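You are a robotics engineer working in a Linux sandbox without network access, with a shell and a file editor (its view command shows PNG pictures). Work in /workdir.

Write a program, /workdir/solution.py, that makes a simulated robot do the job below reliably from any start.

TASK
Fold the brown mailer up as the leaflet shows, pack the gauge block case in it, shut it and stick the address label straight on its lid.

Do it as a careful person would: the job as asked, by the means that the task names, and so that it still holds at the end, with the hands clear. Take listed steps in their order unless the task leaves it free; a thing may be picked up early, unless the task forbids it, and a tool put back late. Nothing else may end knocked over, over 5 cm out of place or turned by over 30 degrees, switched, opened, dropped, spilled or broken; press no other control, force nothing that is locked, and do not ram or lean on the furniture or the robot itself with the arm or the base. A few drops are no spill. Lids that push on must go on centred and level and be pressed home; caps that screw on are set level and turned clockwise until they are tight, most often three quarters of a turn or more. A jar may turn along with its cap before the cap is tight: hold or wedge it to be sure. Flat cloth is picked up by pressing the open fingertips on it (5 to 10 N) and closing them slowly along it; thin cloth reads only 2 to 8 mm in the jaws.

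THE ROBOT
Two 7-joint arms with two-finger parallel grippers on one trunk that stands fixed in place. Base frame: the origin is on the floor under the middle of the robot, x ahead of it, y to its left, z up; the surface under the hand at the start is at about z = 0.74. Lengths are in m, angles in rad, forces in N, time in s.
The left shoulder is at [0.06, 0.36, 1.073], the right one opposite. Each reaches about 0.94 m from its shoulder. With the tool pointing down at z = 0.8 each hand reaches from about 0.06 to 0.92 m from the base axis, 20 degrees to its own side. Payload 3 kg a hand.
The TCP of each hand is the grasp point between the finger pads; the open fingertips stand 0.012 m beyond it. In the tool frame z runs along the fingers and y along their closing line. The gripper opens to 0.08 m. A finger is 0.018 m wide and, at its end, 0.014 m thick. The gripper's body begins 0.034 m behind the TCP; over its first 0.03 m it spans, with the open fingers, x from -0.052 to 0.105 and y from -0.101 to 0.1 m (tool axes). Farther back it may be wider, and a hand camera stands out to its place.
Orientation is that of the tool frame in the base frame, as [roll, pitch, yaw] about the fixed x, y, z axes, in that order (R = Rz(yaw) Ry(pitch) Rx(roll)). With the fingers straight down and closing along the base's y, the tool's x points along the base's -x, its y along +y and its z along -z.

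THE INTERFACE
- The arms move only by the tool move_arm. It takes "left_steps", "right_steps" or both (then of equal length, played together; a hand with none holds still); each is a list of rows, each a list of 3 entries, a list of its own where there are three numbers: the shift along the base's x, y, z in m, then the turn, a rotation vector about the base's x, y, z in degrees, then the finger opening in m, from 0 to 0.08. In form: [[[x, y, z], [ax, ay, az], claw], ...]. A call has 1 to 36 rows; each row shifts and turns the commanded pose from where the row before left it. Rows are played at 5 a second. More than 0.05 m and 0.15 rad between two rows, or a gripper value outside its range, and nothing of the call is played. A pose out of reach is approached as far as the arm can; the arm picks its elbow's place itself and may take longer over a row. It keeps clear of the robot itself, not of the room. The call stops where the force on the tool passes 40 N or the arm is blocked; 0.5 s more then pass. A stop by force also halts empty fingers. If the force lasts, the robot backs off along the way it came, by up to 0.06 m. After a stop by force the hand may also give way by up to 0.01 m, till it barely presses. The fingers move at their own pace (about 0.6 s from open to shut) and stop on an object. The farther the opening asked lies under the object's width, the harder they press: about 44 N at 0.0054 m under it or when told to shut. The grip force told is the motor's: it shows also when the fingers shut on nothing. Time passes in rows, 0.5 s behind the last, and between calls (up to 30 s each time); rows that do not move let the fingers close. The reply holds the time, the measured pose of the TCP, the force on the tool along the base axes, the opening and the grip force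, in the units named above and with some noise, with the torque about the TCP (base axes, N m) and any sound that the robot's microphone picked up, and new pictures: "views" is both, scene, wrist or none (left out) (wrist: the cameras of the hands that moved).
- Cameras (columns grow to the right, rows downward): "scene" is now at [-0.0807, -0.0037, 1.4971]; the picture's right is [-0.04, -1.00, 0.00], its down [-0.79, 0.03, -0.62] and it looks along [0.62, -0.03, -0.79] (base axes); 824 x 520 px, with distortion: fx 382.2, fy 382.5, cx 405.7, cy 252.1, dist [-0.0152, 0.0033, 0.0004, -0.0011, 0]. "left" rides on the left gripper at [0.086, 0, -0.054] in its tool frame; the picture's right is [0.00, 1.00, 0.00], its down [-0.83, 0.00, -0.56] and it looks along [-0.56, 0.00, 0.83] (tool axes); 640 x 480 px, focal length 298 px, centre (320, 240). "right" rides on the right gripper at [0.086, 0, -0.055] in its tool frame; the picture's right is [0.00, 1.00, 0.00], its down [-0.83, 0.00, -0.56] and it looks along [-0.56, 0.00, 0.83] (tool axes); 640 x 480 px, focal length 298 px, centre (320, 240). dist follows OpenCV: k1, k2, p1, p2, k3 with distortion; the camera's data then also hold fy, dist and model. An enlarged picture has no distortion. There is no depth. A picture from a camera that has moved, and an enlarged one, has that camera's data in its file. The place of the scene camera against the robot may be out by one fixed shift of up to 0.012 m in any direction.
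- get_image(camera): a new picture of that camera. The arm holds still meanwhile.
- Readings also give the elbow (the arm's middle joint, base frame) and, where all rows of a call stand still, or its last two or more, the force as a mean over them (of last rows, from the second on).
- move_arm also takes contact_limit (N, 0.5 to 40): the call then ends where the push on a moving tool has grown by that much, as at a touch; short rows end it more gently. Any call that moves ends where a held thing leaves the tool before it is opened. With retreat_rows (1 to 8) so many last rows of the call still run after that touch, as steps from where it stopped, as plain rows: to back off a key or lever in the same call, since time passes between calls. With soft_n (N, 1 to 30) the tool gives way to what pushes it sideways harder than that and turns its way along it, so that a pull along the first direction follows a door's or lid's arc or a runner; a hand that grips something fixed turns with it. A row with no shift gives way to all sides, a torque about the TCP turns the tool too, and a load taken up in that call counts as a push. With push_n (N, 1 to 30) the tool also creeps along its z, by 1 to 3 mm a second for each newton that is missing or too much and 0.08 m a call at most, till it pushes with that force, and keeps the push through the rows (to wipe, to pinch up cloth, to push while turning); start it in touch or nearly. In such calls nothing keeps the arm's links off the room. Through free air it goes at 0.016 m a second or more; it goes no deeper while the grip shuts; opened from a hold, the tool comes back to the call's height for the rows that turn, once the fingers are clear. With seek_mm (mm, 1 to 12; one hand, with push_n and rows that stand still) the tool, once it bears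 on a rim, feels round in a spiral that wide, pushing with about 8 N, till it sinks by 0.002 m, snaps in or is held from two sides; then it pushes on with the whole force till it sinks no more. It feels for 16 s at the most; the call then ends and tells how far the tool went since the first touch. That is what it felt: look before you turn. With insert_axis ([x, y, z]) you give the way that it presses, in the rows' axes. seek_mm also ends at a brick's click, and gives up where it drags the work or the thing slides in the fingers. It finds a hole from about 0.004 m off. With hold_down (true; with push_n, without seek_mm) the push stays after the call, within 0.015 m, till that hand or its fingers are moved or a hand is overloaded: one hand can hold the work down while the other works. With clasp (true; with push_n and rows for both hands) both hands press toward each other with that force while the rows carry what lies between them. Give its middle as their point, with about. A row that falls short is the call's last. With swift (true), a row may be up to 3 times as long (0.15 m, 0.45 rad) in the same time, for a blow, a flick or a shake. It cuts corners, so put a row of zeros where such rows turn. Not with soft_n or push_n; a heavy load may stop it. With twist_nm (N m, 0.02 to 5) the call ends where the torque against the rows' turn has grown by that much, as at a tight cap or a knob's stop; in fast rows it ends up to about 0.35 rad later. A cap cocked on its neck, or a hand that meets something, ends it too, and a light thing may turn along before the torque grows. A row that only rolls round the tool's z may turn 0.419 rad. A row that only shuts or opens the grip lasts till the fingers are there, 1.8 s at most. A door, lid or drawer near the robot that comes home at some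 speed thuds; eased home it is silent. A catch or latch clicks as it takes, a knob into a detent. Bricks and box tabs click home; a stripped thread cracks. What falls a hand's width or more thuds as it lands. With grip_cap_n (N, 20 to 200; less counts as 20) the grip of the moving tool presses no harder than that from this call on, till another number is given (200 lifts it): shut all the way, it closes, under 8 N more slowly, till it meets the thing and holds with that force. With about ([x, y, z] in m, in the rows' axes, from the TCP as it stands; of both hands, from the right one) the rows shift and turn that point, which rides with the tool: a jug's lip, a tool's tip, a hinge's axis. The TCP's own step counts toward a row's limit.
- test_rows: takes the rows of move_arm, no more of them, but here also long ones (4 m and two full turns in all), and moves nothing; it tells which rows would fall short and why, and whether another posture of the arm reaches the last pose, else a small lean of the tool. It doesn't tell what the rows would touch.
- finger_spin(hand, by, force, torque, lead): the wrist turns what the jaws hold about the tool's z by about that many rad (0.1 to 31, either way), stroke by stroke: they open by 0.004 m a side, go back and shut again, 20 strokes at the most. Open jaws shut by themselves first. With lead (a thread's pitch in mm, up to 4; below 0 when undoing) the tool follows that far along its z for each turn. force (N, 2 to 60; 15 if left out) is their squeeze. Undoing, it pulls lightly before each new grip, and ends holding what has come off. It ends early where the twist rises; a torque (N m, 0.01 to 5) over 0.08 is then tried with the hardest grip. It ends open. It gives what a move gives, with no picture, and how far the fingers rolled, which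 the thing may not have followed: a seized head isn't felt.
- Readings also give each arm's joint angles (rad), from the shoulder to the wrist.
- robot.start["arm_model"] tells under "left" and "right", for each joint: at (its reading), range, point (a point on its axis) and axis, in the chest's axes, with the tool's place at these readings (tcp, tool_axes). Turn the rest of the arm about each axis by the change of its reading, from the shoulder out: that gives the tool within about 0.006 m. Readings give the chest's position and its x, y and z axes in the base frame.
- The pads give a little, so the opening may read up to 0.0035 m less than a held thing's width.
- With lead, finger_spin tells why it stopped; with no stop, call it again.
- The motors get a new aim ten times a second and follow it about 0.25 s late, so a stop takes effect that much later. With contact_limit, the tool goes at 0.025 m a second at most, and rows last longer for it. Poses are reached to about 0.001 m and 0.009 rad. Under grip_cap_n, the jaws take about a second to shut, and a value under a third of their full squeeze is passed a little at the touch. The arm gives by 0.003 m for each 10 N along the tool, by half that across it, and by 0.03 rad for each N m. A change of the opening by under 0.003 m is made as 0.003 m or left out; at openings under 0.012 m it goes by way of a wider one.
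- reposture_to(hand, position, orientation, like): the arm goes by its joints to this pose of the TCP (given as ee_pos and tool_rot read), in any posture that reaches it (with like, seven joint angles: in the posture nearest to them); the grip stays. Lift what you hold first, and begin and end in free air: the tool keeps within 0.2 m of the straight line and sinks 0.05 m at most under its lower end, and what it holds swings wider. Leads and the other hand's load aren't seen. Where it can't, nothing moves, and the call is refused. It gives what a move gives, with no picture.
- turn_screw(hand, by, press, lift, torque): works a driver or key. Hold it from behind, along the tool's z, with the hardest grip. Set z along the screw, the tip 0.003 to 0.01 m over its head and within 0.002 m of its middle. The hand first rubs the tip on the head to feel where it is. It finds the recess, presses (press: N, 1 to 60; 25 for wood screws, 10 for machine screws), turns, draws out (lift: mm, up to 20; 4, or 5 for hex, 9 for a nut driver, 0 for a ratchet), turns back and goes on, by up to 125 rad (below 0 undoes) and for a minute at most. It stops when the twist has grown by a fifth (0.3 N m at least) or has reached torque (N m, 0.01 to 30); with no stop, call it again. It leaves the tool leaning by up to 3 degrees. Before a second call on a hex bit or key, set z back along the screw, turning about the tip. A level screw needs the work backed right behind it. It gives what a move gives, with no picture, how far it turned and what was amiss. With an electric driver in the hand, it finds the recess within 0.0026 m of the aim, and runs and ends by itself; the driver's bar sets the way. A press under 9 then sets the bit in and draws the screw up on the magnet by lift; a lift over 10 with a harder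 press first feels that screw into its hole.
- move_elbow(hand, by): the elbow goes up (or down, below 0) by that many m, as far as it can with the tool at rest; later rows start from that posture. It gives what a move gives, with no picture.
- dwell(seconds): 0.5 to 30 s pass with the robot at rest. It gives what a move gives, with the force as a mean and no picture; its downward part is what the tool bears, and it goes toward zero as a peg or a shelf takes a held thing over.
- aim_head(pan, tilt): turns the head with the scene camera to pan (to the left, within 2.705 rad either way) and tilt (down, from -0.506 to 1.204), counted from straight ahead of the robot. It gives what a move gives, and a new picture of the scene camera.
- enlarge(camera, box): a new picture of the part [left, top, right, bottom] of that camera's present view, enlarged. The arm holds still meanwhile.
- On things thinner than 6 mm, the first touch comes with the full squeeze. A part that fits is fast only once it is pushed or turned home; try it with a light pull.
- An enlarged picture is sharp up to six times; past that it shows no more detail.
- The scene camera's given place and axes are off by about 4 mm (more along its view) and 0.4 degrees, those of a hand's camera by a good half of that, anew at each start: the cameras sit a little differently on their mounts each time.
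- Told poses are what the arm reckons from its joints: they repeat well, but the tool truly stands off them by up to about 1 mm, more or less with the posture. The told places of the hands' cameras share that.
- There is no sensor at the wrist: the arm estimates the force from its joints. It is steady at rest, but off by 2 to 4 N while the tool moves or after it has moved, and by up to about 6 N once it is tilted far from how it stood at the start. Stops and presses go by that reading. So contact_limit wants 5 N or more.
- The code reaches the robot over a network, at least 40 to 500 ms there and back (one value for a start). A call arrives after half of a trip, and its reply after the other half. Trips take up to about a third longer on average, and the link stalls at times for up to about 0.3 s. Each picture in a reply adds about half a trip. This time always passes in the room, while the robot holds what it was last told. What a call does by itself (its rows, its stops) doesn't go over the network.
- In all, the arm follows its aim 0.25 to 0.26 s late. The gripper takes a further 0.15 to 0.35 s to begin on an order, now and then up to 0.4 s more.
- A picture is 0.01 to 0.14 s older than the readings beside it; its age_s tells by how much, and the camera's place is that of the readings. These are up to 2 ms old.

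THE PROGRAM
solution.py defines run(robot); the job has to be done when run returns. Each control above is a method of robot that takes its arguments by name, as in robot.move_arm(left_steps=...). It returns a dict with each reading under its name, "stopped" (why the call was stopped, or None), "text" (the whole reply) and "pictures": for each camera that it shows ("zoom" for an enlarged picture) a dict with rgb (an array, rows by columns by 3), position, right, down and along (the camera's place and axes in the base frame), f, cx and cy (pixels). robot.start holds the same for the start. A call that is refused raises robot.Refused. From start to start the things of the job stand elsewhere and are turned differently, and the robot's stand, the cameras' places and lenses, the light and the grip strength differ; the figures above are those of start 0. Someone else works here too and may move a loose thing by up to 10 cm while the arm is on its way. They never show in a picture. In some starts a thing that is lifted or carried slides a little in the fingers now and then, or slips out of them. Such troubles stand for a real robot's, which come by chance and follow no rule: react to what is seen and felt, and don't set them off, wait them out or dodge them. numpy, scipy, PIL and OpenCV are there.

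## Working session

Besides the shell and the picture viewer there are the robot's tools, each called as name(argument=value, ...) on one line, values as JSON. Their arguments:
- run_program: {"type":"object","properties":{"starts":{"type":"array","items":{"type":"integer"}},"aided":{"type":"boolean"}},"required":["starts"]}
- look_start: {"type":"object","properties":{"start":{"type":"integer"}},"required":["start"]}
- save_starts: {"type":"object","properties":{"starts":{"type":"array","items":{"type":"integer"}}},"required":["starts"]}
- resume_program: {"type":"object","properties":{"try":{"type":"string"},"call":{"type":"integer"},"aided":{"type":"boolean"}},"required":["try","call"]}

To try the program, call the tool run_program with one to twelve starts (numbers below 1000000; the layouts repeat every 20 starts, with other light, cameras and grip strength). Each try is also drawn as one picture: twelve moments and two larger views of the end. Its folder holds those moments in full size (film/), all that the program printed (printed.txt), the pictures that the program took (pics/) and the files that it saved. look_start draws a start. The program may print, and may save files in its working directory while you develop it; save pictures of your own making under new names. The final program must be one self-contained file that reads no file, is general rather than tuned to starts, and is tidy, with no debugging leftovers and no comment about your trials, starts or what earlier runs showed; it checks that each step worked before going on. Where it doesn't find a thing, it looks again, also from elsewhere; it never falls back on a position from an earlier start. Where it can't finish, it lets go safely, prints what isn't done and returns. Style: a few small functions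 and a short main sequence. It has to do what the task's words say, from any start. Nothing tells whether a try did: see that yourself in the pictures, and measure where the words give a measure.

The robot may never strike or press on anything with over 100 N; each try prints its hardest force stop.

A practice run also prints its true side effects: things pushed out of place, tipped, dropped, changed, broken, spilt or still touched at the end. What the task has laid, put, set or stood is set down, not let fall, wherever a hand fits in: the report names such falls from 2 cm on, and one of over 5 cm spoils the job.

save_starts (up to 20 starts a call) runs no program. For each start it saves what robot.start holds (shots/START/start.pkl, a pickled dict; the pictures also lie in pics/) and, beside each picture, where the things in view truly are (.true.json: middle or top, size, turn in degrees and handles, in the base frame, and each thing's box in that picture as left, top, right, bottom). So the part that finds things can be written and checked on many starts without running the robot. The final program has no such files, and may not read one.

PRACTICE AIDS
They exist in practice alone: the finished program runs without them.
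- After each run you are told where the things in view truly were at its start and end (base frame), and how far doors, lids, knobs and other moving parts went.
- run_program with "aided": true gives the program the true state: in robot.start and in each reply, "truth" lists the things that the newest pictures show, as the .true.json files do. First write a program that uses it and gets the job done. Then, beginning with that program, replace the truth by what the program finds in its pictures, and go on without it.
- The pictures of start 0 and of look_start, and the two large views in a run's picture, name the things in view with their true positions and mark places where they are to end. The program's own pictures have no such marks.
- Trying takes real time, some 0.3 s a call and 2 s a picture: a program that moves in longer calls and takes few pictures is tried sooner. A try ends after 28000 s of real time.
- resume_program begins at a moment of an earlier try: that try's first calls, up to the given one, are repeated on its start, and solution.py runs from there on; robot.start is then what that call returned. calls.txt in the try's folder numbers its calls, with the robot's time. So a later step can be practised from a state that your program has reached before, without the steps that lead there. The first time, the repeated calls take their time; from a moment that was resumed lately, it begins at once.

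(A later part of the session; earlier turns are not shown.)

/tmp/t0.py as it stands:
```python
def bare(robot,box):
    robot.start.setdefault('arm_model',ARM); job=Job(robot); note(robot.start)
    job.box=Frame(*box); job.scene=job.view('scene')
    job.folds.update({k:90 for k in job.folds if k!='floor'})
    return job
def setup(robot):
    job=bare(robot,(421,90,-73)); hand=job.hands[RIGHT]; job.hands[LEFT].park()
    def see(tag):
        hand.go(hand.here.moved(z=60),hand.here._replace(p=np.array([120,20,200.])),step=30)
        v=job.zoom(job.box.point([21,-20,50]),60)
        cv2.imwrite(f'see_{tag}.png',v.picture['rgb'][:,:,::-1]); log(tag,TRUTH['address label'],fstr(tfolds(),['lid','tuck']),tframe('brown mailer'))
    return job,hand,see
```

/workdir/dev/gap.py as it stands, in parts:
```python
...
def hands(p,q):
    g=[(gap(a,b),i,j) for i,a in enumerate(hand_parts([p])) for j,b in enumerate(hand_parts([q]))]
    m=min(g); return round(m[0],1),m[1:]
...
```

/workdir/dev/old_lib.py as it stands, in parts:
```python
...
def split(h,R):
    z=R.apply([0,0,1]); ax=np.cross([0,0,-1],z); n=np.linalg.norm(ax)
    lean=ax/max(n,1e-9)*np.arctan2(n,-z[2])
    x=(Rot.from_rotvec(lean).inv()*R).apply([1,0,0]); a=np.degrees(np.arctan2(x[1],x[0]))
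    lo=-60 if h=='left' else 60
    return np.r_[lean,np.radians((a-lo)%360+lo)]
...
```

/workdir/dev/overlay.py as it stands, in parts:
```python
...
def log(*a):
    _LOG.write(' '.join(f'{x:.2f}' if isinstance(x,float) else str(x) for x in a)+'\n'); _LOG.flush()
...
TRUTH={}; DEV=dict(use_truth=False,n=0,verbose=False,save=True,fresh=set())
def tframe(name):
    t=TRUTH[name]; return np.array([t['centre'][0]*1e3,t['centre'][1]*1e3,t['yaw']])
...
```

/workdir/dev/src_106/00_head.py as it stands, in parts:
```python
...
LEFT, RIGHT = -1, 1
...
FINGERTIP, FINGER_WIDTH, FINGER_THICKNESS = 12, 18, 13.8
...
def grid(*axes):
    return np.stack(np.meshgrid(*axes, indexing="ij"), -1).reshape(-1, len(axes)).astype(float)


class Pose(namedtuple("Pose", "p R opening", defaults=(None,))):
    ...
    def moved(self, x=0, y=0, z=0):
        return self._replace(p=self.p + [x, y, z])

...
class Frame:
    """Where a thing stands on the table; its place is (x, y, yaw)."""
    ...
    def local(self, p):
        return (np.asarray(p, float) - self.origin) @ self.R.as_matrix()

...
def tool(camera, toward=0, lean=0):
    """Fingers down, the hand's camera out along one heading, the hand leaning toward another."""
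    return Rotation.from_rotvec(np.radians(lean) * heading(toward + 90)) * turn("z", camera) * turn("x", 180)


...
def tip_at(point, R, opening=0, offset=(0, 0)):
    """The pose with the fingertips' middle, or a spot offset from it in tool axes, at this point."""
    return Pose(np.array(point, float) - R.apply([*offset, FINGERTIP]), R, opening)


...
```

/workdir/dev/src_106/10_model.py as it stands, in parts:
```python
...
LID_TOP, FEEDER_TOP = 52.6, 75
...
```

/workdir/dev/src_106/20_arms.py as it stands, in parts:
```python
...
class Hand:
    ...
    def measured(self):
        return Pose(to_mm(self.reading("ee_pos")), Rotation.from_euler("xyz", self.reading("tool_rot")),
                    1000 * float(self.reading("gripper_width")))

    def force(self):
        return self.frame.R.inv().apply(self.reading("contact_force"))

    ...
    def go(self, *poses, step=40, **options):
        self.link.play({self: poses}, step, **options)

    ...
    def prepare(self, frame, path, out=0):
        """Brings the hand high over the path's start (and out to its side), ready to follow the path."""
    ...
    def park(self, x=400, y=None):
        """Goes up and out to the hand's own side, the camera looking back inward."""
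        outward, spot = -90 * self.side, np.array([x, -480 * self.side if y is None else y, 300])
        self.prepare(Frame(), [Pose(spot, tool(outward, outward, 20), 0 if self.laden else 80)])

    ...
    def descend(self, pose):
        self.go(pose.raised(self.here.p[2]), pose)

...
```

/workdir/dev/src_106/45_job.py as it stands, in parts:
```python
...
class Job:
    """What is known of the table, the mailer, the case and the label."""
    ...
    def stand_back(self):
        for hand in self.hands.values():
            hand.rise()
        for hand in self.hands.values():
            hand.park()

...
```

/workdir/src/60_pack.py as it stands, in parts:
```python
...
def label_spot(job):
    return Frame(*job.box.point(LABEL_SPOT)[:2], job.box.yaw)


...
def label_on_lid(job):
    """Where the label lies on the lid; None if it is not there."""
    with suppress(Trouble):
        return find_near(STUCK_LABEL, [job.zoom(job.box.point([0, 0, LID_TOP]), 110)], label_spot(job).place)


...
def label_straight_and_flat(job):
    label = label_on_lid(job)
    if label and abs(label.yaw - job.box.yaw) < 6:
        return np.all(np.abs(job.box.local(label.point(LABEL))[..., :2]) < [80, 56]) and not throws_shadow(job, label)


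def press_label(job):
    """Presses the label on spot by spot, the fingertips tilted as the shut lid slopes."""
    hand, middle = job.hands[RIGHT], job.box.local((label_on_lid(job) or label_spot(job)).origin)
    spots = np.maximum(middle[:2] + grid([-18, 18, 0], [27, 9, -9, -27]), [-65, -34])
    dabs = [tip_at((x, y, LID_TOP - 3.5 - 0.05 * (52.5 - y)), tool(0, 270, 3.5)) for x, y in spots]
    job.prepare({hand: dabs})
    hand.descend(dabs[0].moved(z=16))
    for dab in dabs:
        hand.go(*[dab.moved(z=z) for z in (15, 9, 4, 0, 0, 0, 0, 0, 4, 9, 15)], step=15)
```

resume_program(try="107_start243", call=723, aided=true)

```text
start 243: the program ran to its end; ended at 1327 s after 62 calls; force stops 0; side effects: none; picture: runs/115_start243/film.png
truly, at the start (base frame, m): brown mailer middle [0.439, 0.055, 0.741], turned -91.0 degrees; gauge block case middle [0.638, -0.16, 0.752], turned 154.0 degrees; brown mailer inside top [0.443, 0.055, 0.743], turned -91.0 degrees; address label middle [0.587, 0.318, 0.815], turned -95.0 degrees; label feeder middle [0.629, 0.314, 0.777], turned -95.0 degrees; large round plug gauge middle [0.592, -0.357, 0.786], turned -90.0 degrees; triangle plug gauge middle [0.536, -0.357, 0.786], turned -90.0 degrees; brown mailer right lid wing middle [0.591, -0.043, 0.741], turned to 0.0 degrees (shut 90.0, open 0.0); brown mailer left inner wall middle [0.442, 0.223, 0.741], turned to 0.0 degrees (shut 90.0, open 0.0); brown mailer right back ear middle [0.512, -0.054, 0.741], turned to 0.0 degrees (shut 90.0, open 0.0); small round plug gauge middle [0.48, -0.357, 0.786], turned -90.0 degrees; brown mailer left back ear middle [0.516, 0.161, 0.741], turned to 0.0 degrees (shut 90.0, open 0.0); brown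 mailer left wall top middle [0.441, 0.196, 0.741], turned to 0.0 degrees (shut 90.0, open 0.0); brown mailer left lid wing middle [0.594, 0.146, 0.741], turned to 0.0 degrees (shut 90.0, open 0.0); brown mailer left outer wall middle [0.441, 0.168, 0.741], turned to -0.0 degrees (shut 90.0, open 0.0); mailer leaflet middle [0.859, -0.003, 0.873], turned -83.0 degrees
truly, at the end (base frame, m): brown mailer middle [0.421, 0.09, 0.741], turned -73.0 degrees; address label middle [0.422, 0.069, 0.791], turned -73.0 degrees; square plug gauge middle [0.424, -0.357, 0.786], turned -90.0 degrees; small round plug gauge middle [0.48, -0.357, 0.786], turned -90.0 degrees; valve block middle [0.498, -0.512, 0.753], turned -90.0 degrees; triangle plug gauge middle [0.536, -0.357, 0.786], turned -90.0 degrees; gauge holder middle [0.508, -0.357, 0.748], turned -90.0 degrees; large round plug gauge middle [0.592, -0.357, 0.786], turned -90.0 degrees; label feeder middle [0.629, 0.314, 0.777], turned -95.0 degrees; brown mailer left wall top middle [0.396, 0.172, 0.791], turned to 84.0 degrees (shut 90.0, open 0.0); brown mailer left outer wall middle [0.396, 0.175, 0.766], turned to 89.4 degrees (shut 90.0, open 0.0); brown mailer left inner wall middle [0.398, 0.168, 0.767], turned to 95.2 degrees (shut 90.0, open 0.0); brown mailer left lid wing middle [0.399, 0.164, 0.77], turned to 90.1 degrees (shut 90.0, open 0.0); brown mailer left front ear middle [0.368, 0.163, 0.765], turned to 89.4 degrees (shut 90.0, open 0.0)
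truly, parts that move: brown mailer right lid wing turns from 90 (shut) to 0 (open) degrees: 0 at the start, 0 to 90.8 on the way, 90.7 at the end; brown mailer left inner wall turns from 90 (shut) to 0 (open) degrees: 0 at the start, 0 to 95.2 on the way, 95.2 at the end; brown mailer right back ear turns from 90 (shut) to 0 (open) degrees: 0 at the start, 0 to 0 on the way, 0 at the end; brown mailer left back ear turns from 90 (shut) to 0 (open) degrees: 0 at the start, 0 to 0 on the way, 0 at the end; brown mailer left wall top turns from 90 (shut) to 0 (open) degrees: 0 at the start, 0 to 84 on the way, 84 at the end; brown mailer left lid wing turns from 90 (shut) to 0 (open) degrees: 0 at the start, 0 to 90.2 on the way, 90.1 at the end; brown mailer left outer wall turns from 90 (shut) to 0 (open) degrees: -0 at the start, -0 to 89.4 on the way, 89.4 at the end; brown mailer right wall top turns from 90 (shut) to 0 (open) degrees: 86.7 at the start, 86.6 to 86.7 on the way, 86.6 at the end
```

```bash
cd /workdir && cp dev/final_107.py solution.py; cut -c1-250 runs/115_start243/log.txt; cat runs/115_start243/printed.txt | tail -5
```

```text
   label on lid (array([23.3, -3.6]), np.float64(-0.3))
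[ 5.3 22.7 59.6] [ 6.  22.6 63.4] [ 0.3 -0.  -0.3] 0.00 [ 0.6  0.2 11.1] [0.79, 0.792] True
[ 5.3  4.7 58.7] [ 5.3  4.1 63.7] [ 0.1 -0.  -0.3] 0.00 [ 4.3 -0.5 14.9] [0.79, 0.792] True
[  5.3 -13.3  57.8] [  5.5 -13.5  63.9] [ 0.2 -0.  -0.2] 0.00 [ 2.  -3.5 18.5] [0.79, 0.792] True
[  5.3 -31.3  56.9] [  5.3 -32.2  62.3] [ 0.6 -0.  -0.2] 0.00 [ 5.  -5.  17.6] [0.79, 0.792] True
[41.3 22.7 59.6] [41.7 22.5 63.4] [ 0.3 -0.1 -0.3] 0.00 [ 4.3 -0.6 15.1] [0.79, 0.792] True
[41.3  4.7 58.7] [41.8  3.7 63.1] [ 0.1 -0.1 -0.3] 0.00 [ 5.  -2.  15.7] [0.79, 0.792] True
[ 41.3 -13.3  57.8] [ 41.1 -13.9  63.8] [ 0.3 -0.1 -0.3] 0.00 [ 4.  -2.7 19. ] [0.79, 0.792] True
[ 41.3 -31.3  56.9] [ 41.3 -31.5  62.3] [ 0.6 -0.2 -0.2] 0.00 [ 6.9 -3.1 18.2] [0.79, 0.792] True
[23.3 22.7 59.6] [22.4 22.  63.4] [ 0.2 -0.  -0.3] 0.00 [ 2.8 -3.8 13.9] [0.79, 0.792] True
[23.3  4.7 58.7] [22.3  3.8 63.3] [-0.  -0.1 -0.3] 0.00 [ 6.1 -4.5 16.6] [0.79, 0.792] True
[ 23.3 -13.3  57.8] [ 22.9 -13.4  64. ] [ 0.2 -0.1 -0.2] 0.00 [ 6.  -5.5 18.7] [0.79, 0.792] True
[ 23.3 -31.3  56.9] [ 22.5 -31.5  62.5] [ 0.7 -0.1 -0.2] 0.00 [ 6.4 -3.8 17.3] [0.79, 0.792] True
[-0.4  1.2  1.3  2.2 -1.5  1.1 -0.1]
[0.79, 0.792]
[0.79, 0.792]
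[0.79, 0.792]
   label on lid (array([23. , -3.2]), np.float64(-0.3))
ok False [0.79, 0.792] [421.  90. -73.]
```

```bash
cd /workdir && python3 - <<'E'
p='src/60_pack.py'; s=open(p).read()
a=s.index('def press_label(job):')
s=s[:a]+'''def press_label(job):
    """Presses the label on spot by spot with the fingertips' faces, and its near end with their front edge."""
    hand, middle = job.hands[RIGHT], job.box.local((label_on_lid(job) or label_spot(job)).origin)
    spots = np.maximum([*middle[:2], 0] + grid([-18, 18, 0], [13, -5, -23, -35], [0]), [-65, -46, 0])
    dabs = [tip_at((x, y, LID_TOP - 3.5 - 0.05 * (52.5 - y)), tool(0, 270, tilt), 0, (0, FINGER_THICKNESS))
            for (x, y, _), tilt in zip(spots, 3 * [3, 3, 3, 16])]
    job.prepare({hand: dabs})
    hand.descend(dabs[0].moved(z=16))
    hand.go(*[dab.moved(z=z) for dab in dabs for z in (15, 9, 4, 0, 0, 0, 0, 0, 15)], step=15)


'''
s=s.replace('''np.maximum([*middle[:2], 0] + grid([-18, 18, 0], [13, -5, -23, -35], [0]), [-65, -46, 0])''','''np.maximum(middle[:2] + grid([-18, 0, 18], [13, -5, -23, -35]), [-65, -46])''').replace('for (x, y, _), tilt in zip','for (x, y), tilt in zip')
open(p,'w').write(s)
E
cat > /tmp/t.py <<'E'
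END=lambda *a:None
make_room=lambda *a:None
def run(robot):
    job,hand,see=setup(robot); hand.park()
    Job.confirm=lambda *a:None
    press_label(job); job.stand_back()
    ok=label_straight_and_flat(job); T=TRUTH['address label']; log('ok',ok,T['foot_top_z'],tframe('brown mailer'))
    job.box=Frame(*tframe('brown mailer'))
    at=lambda x,y,z: tip_at((x,y,z),tool(0,270,16),0,(0,FINGER_THICKNESS))
    hand.prepare(job.box,[at(21,0,45)])
    for x,y in [(21,30),(21,10),(21,0),(21,-10),(21,-20),(21,-30),(21,-41),(-30,0),(-30,-20),(-30,-41)]:
        z=LID_TOP-3.5-.05*(52.5-y)
        hand.descend(at(x,y,z+15)); free=hand.force()
        hand.go(at(x,y,z+5),*[at(x,y,z)]*3,step=10); m=hand.measured()
        log(x,y,hand.frame.local(m.p+m.R.apply([0,13.8,12])),hand.force()-free)
        hand.go(at(x,y,z+15))
    see('1')
E
cat /tmp/arm.txt /tmp/t0.py /tmp/t.py | bash dev/mk.sh
```

```text
(no output)
```

resume_program(try="107_start243", call=723, aided=true)

```text
start 243: the program ran to its end; ended at 1339 s after 58 calls; force stops 0; side effects: none; picture: runs/116_start243/film.png
truly, at the start (base frame, m): brown mailer middle [0.439, 0.055, 0.741], turned -91.0 degrees; gauge block case middle [0.638, -0.16, 0.752], turned 154.0 degrees; brown mailer inside top [0.443, 0.055, 0.743], turned -91.0 degrees; address label middle [0.587, 0.318, 0.815], turned -95.0 degrees; label feeder middle [0.629, 0.314, 0.777], turned -95.0 degrees; large round plug gauge middle [0.592, -0.357, 0.786], turned -90.0 degrees; triangle plug gauge middle [0.536, -0.357, 0.786], turned -90.0 degrees; brown mailer right lid wing middle [0.591, -0.043, 0.741], turned to 0.0 degrees (shut 90.0, open 0.0); brown mailer left inner wall middle [0.442, 0.223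, 0.741], turned to 0.0 degrees (shut 90.0, open 0.0); brown mailer right back ear middle [0.512, -0.054, 0.741], turned to 0.0 degrees (shut 90.0, open 0.0); small round plug gauge middle [0.48, -0.357, 0.786], turned -90.0 degrees; brown mailer left back ear middle [0.516, 0.161, 0.741], turned to 0.0 degrees (shut 90.0, open 0.0); brown mailer left wall top middle [0.441, 0.196, 0.741], turned to 0.0 degrees (shut 90.0, open 0.0); brown mailer left lid wing middle [0.594, 0.146, 0.741], turned to 0.0 degrees (shut 90.0, open 0.0); brown mailer left outer wall middle [0.441, 0.168, 0.741], turned to -0.0 degrees (shut 90.0, open 0.0); mailer leaflet middle [0.859, -0.003, 0.873], turned -83.0 degrees
truly, at the end (base frame, m): brown mailer middle [0.421, 0.09, 0.741], turned -73.0 degrees; address label middle [0.422, 0.069, 0.79], turned -73.0 degrees; brown mailer right wall top middle [0.445, 0.009, 0.791], turned to 86.6 degrees (shut 90.0, open 0.0); brown mailer right lid wing middle [0.443, 0.017, 0.77], turned to 90.7 degrees (shut 90.0, open 0.0); brown mailer right outer wall middle [0.446, 0.005, 0.766], turned to 89.4 degrees (shut 90.0, open 0.0); brown mailer right inner wall middle [0.444, 0.012, 0.767], turned to 92.5 degrees (shut 90.0, open 0.0); brown mailer right front ear middle [0.416, 0.0, 0.765], turned to 89.4 degrees (shut 90.0, open 0.0); brown mailer lid middle [0.421, 0.09, 0.788], turned to 91.5 degrees (shut 90.0, open 0.0); brown mailer back wall middle [0.47, 0.105, 0.766], turned to 91.2 degrees (shut 90.0, open 0.0); brown mailer tuck flap middle [0.373, 0.076, 0.765], turned to 87.9 degrees (shut 90.0, open 0.0); brown mailer front wall middle [0.37, 0.075, 0.766], turned to 89.4 degrees (shut 90.0, open 0.0); brown mailer left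 wall top middle [0.396, 0.172, 0.791], turned to 83.9 degrees (shut 90.0, open 0.0); brown mailer left lid wing middle [0.399, 0.164, 0.77], turned to 90.1 degrees (shut 90.0, open 0.0); brown mailer left inner wall middle [0.397, 0.168, 0.767], turned to 95.2 degrees (shut 90.0, open 0.0); brown mailer left outer wall middle [0.395, 0.175, 0.766], turned to 89.4 degrees (shut 90.0, open 0.0); small round plug gauge middle [0.48, -0.357, 0.786], turned -90.0 degrees
truly, parts that move: brown mailer right lid wing turns from 90 (shut) to 0 (open) degrees: 0 at the start, 0 to 90.8 on the way, 90.7 at the end; brown mailer left inner wall turns from 90 (shut) to 0 (open) degrees: 0 at the start, 0 to 95.2 on the way, 95.2 at the end; brown mailer right back ear turns from 90 (shut) to 0 (open) degrees: 0 at the start, 0 to 0 on the way, 0 at the end; brown mailer left back ear turns from 90 (shut) to 0 (open) degrees: 0 at the start, 0 to 0 on the way, 0 at the end; brown mailer left wall top turns from 90 (shut) to 0 (open) degrees: 0 at the start, 0 to 84 on the way, 83.9 at the end; brown mailer left lid wing turns from 90 (shut) to 0 (open) degrees: 0 at the start, 0 to 90.2 on the way, 90.1 at the end; brown mailer left outer wall turns from 90 (shut) to 0 (open) degrees: -0 at the start, -0 to 89.4 on the way, 89.4 at the end; brown mailer right wall top turns from 90 (shut) to 0 (open) degrees: 86.7 at the start, 86.6 to 86.7 on the way, 86.6 at the end
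```

```bash
cd /workdir && cp dev/final_107.py solution.py; cut -c1-250 runs/116_start243/log.txt; cat runs/116_start243/printed.txt | tail -5
```

```text
   label on lid (array([23.3, -3.5]), np.float64(-0.2))
   label on lid (array([23.1, -3.6]), np.float64(-0.4))
ok True [0.787, 0.792] [421.  90. -73.]
21 30 [21.8 30.6 51. ] [ 2.7 -1.2  5.6]
21 10 [20.9 10.2 49.9] [ 2.6 -2.5  5.8]
21 0 [21.3  0.3 50.1] [-0.6 -1.1  8.6]
21 -10 [ 21.2 -10.1  50.4] [ 2.7 -0.9 11.2]
21 -20 [ 20.9 -20.4  50.9] [ 5.2 -0.4 13.2]
21 -30 [ 21.1 -30.   49.2] [ 1.7 -1.7 11.9]
21 -41 [ 21.4 -41.   47.9] [3.5 1.4 9.3]
-30 0 [-30.2  -0.5  49. ] [ 1.7 -0.8  7. ]
-30 -20 [-30.  -20.6  48.1] [ 0.8 -2.2  5.9]
-30 -41 [-29.8 -41.1  47.2] [ 1.8 -0.5  8.6]
1 {'name': 'address label', 'centre': [0.422, 0.069, 0.79], 'size': [0.06, 0.08, 0.0], 'yaw': -73.0, 'tilt': 3, 'foot_top_z': [0.787, 0.792]} L=92 TF=88 [421.  90. -73.]
```

```bash
cd /workdir && python3 - <<'E'
import cv2,numpy as np,glob
ims=[]
for r in (104,106,107):
  for d in sorted(glob.glob(f'runs/{r}_start*')):
    z=sorted(glob.glob(d+'/pics/*_right.png'),key=lambda f:int(f.split('/')[-1].split('_')[0]))
    im=cv2.imread(z[-2])[140:320,260:560]
    g=im.astype(float); 
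    im=cv2.resize(im,(380,228),interpolation=cv2.INTER_CUBIC); cv2.putText(im,d[-3:],(5,22),0,.7,(0,255,255),2); ims.append(im)
cv2.imwrite('dev/m.png',np.vstack([np.hstack(ims[k:k+5]) for k in range(0,len(ims),5)]))
E
```

```text
(no output)
```

View /workdir/dev/m.png

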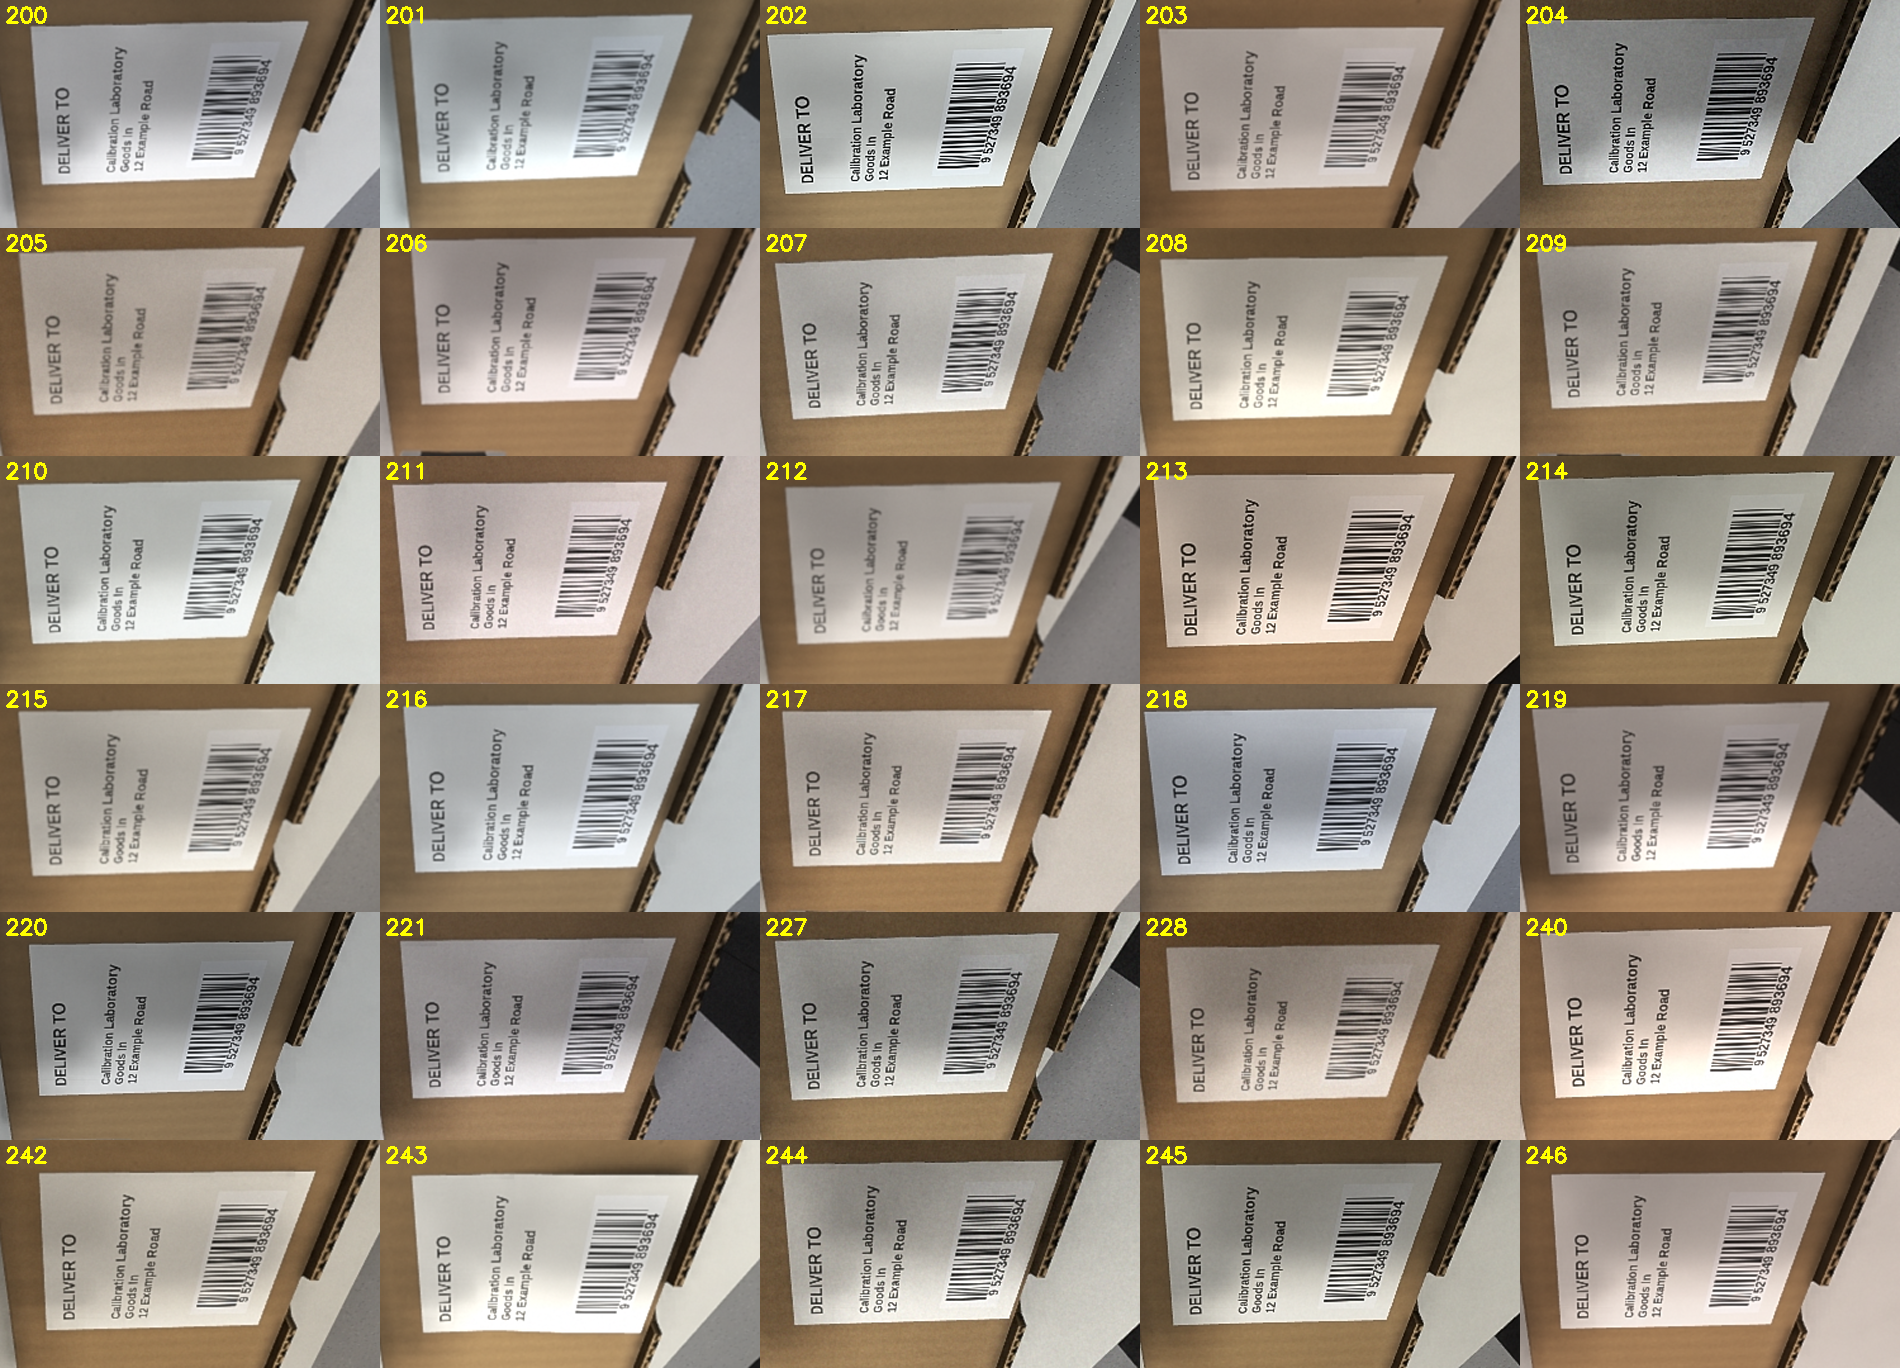

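```bash
cd /workdir && timeout 200 python3 dev/fake.py 4 | tail -2; cat src/*.py > solution.py && python3 -m py_compile solution.py && cp solution.py dev/final_117.py && diff dev/final_106.py solution.py; python3 -m pyflakes solution.py 2>&1 | head; awk 'length>135' solution.py | wc -l
```

```text
   lay
rows 2772 cpu 25.28861093521118
759c759
< def on_front(side, angle):
---
> def on_front(side, angle, x=52, z=36, lean=28):
762c762
<     return Pose(stand.apply([side * 52, 0, 36]) + [0, -52.5, CARD / 2], stand * tool(mirror(side, 0), mirror(side, 0), 28), 30)
---
>     return Pose(stand.apply([side * x, 0, z]) + [0, -52.5, CARD / 2], stand * tool(mirror(side, 0), mirror(side, 0), lean), 30)
1140c1140
<     grip, curled = on_front(-side, job.folds["front"]), rim + liner > 70
---
>     grip, curled = on_front(-side, job.folds["front"], x=55, z=42, lean=36), rim + liner > 70
1740c1740,1750
< def label_straight(job):
---
> def throws_shadow(job, label):
>     """Whether a dark line runs along the label's near end, as it does when that end stands off the lid."""
>     view = job.zoom(label.point(LID_TOP * UP), 110)
> 
>     def light(xs, ys):
>         return np.median(sample(view.light, view.project(label.point(grid(xs, ys, [LID_TOP])))))
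> 
>     return min(light(sweep(-26, 26, 1), [y]) for y in sweep(-43, -38, 0.5)) < light([-38, 38], sweep(-30, 30, 5)) - 0.5
> 
> 
> def label_straight_and_flat(job):
1742c1752,1753
<     return label and abs(label.yaw - job.box.yaw) < 6 and np.all(np.abs(job.box.local(label.point(LABEL))[..., :2]) < [80, 56])
---
>     if label and abs(label.yaw - job.box.yaw) < 6:
>         return np.all(np.abs(job.box.local(label.point(LABEL))[..., :2]) < [80, 56]) and not throws_shadow(job, label)
1745a1757
>     """Presses the label on spot by spot with the fingertips' faces, and its near end with their front edge."""
1747c1759,1761
<     dabs = [tip_at((x, y, LID_TOP - 4 - 0.05 * (52.5 - y)), tool(0)) for x, y in middle[:2] + grid([-19, 0, 19], [27, 9, -9, -27])]
---
>     spots = np.maximum(middle[:2] + grid([-18, 0, 18], [13, -5, -23, -35]), [-65, -46])
>     dabs = [tip_at((x, y, LID_TOP - 3.5 - 0.05 * (52.5 - y)), tool(0, 270, tilt), 0, (0, FINGER_THICKNESS))
>             for (x, y), tilt in zip(spots, 3 * [3, 3, 3, 16])]
1750c1764
<     hand.go(*[dab.moved(z=z) for dab in dabs for z in (15, 9, 4, 0, 0, 0, 15)], step=15)
---
>     hand.go(*[dab.moved(z=z) for dab in dabs for z in (15, 9, 4, 0, 0, 0, 0, 0, 15)], step=15)
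1771c1785
<     Step("press the label down", press_label, {"lid": 90}, 6, label_straight),
---
>     Step("press the label down", press_label, {"lid": 90}, 6, label_straight_and_flat),
python3.13: No module named pyflakes
1
```

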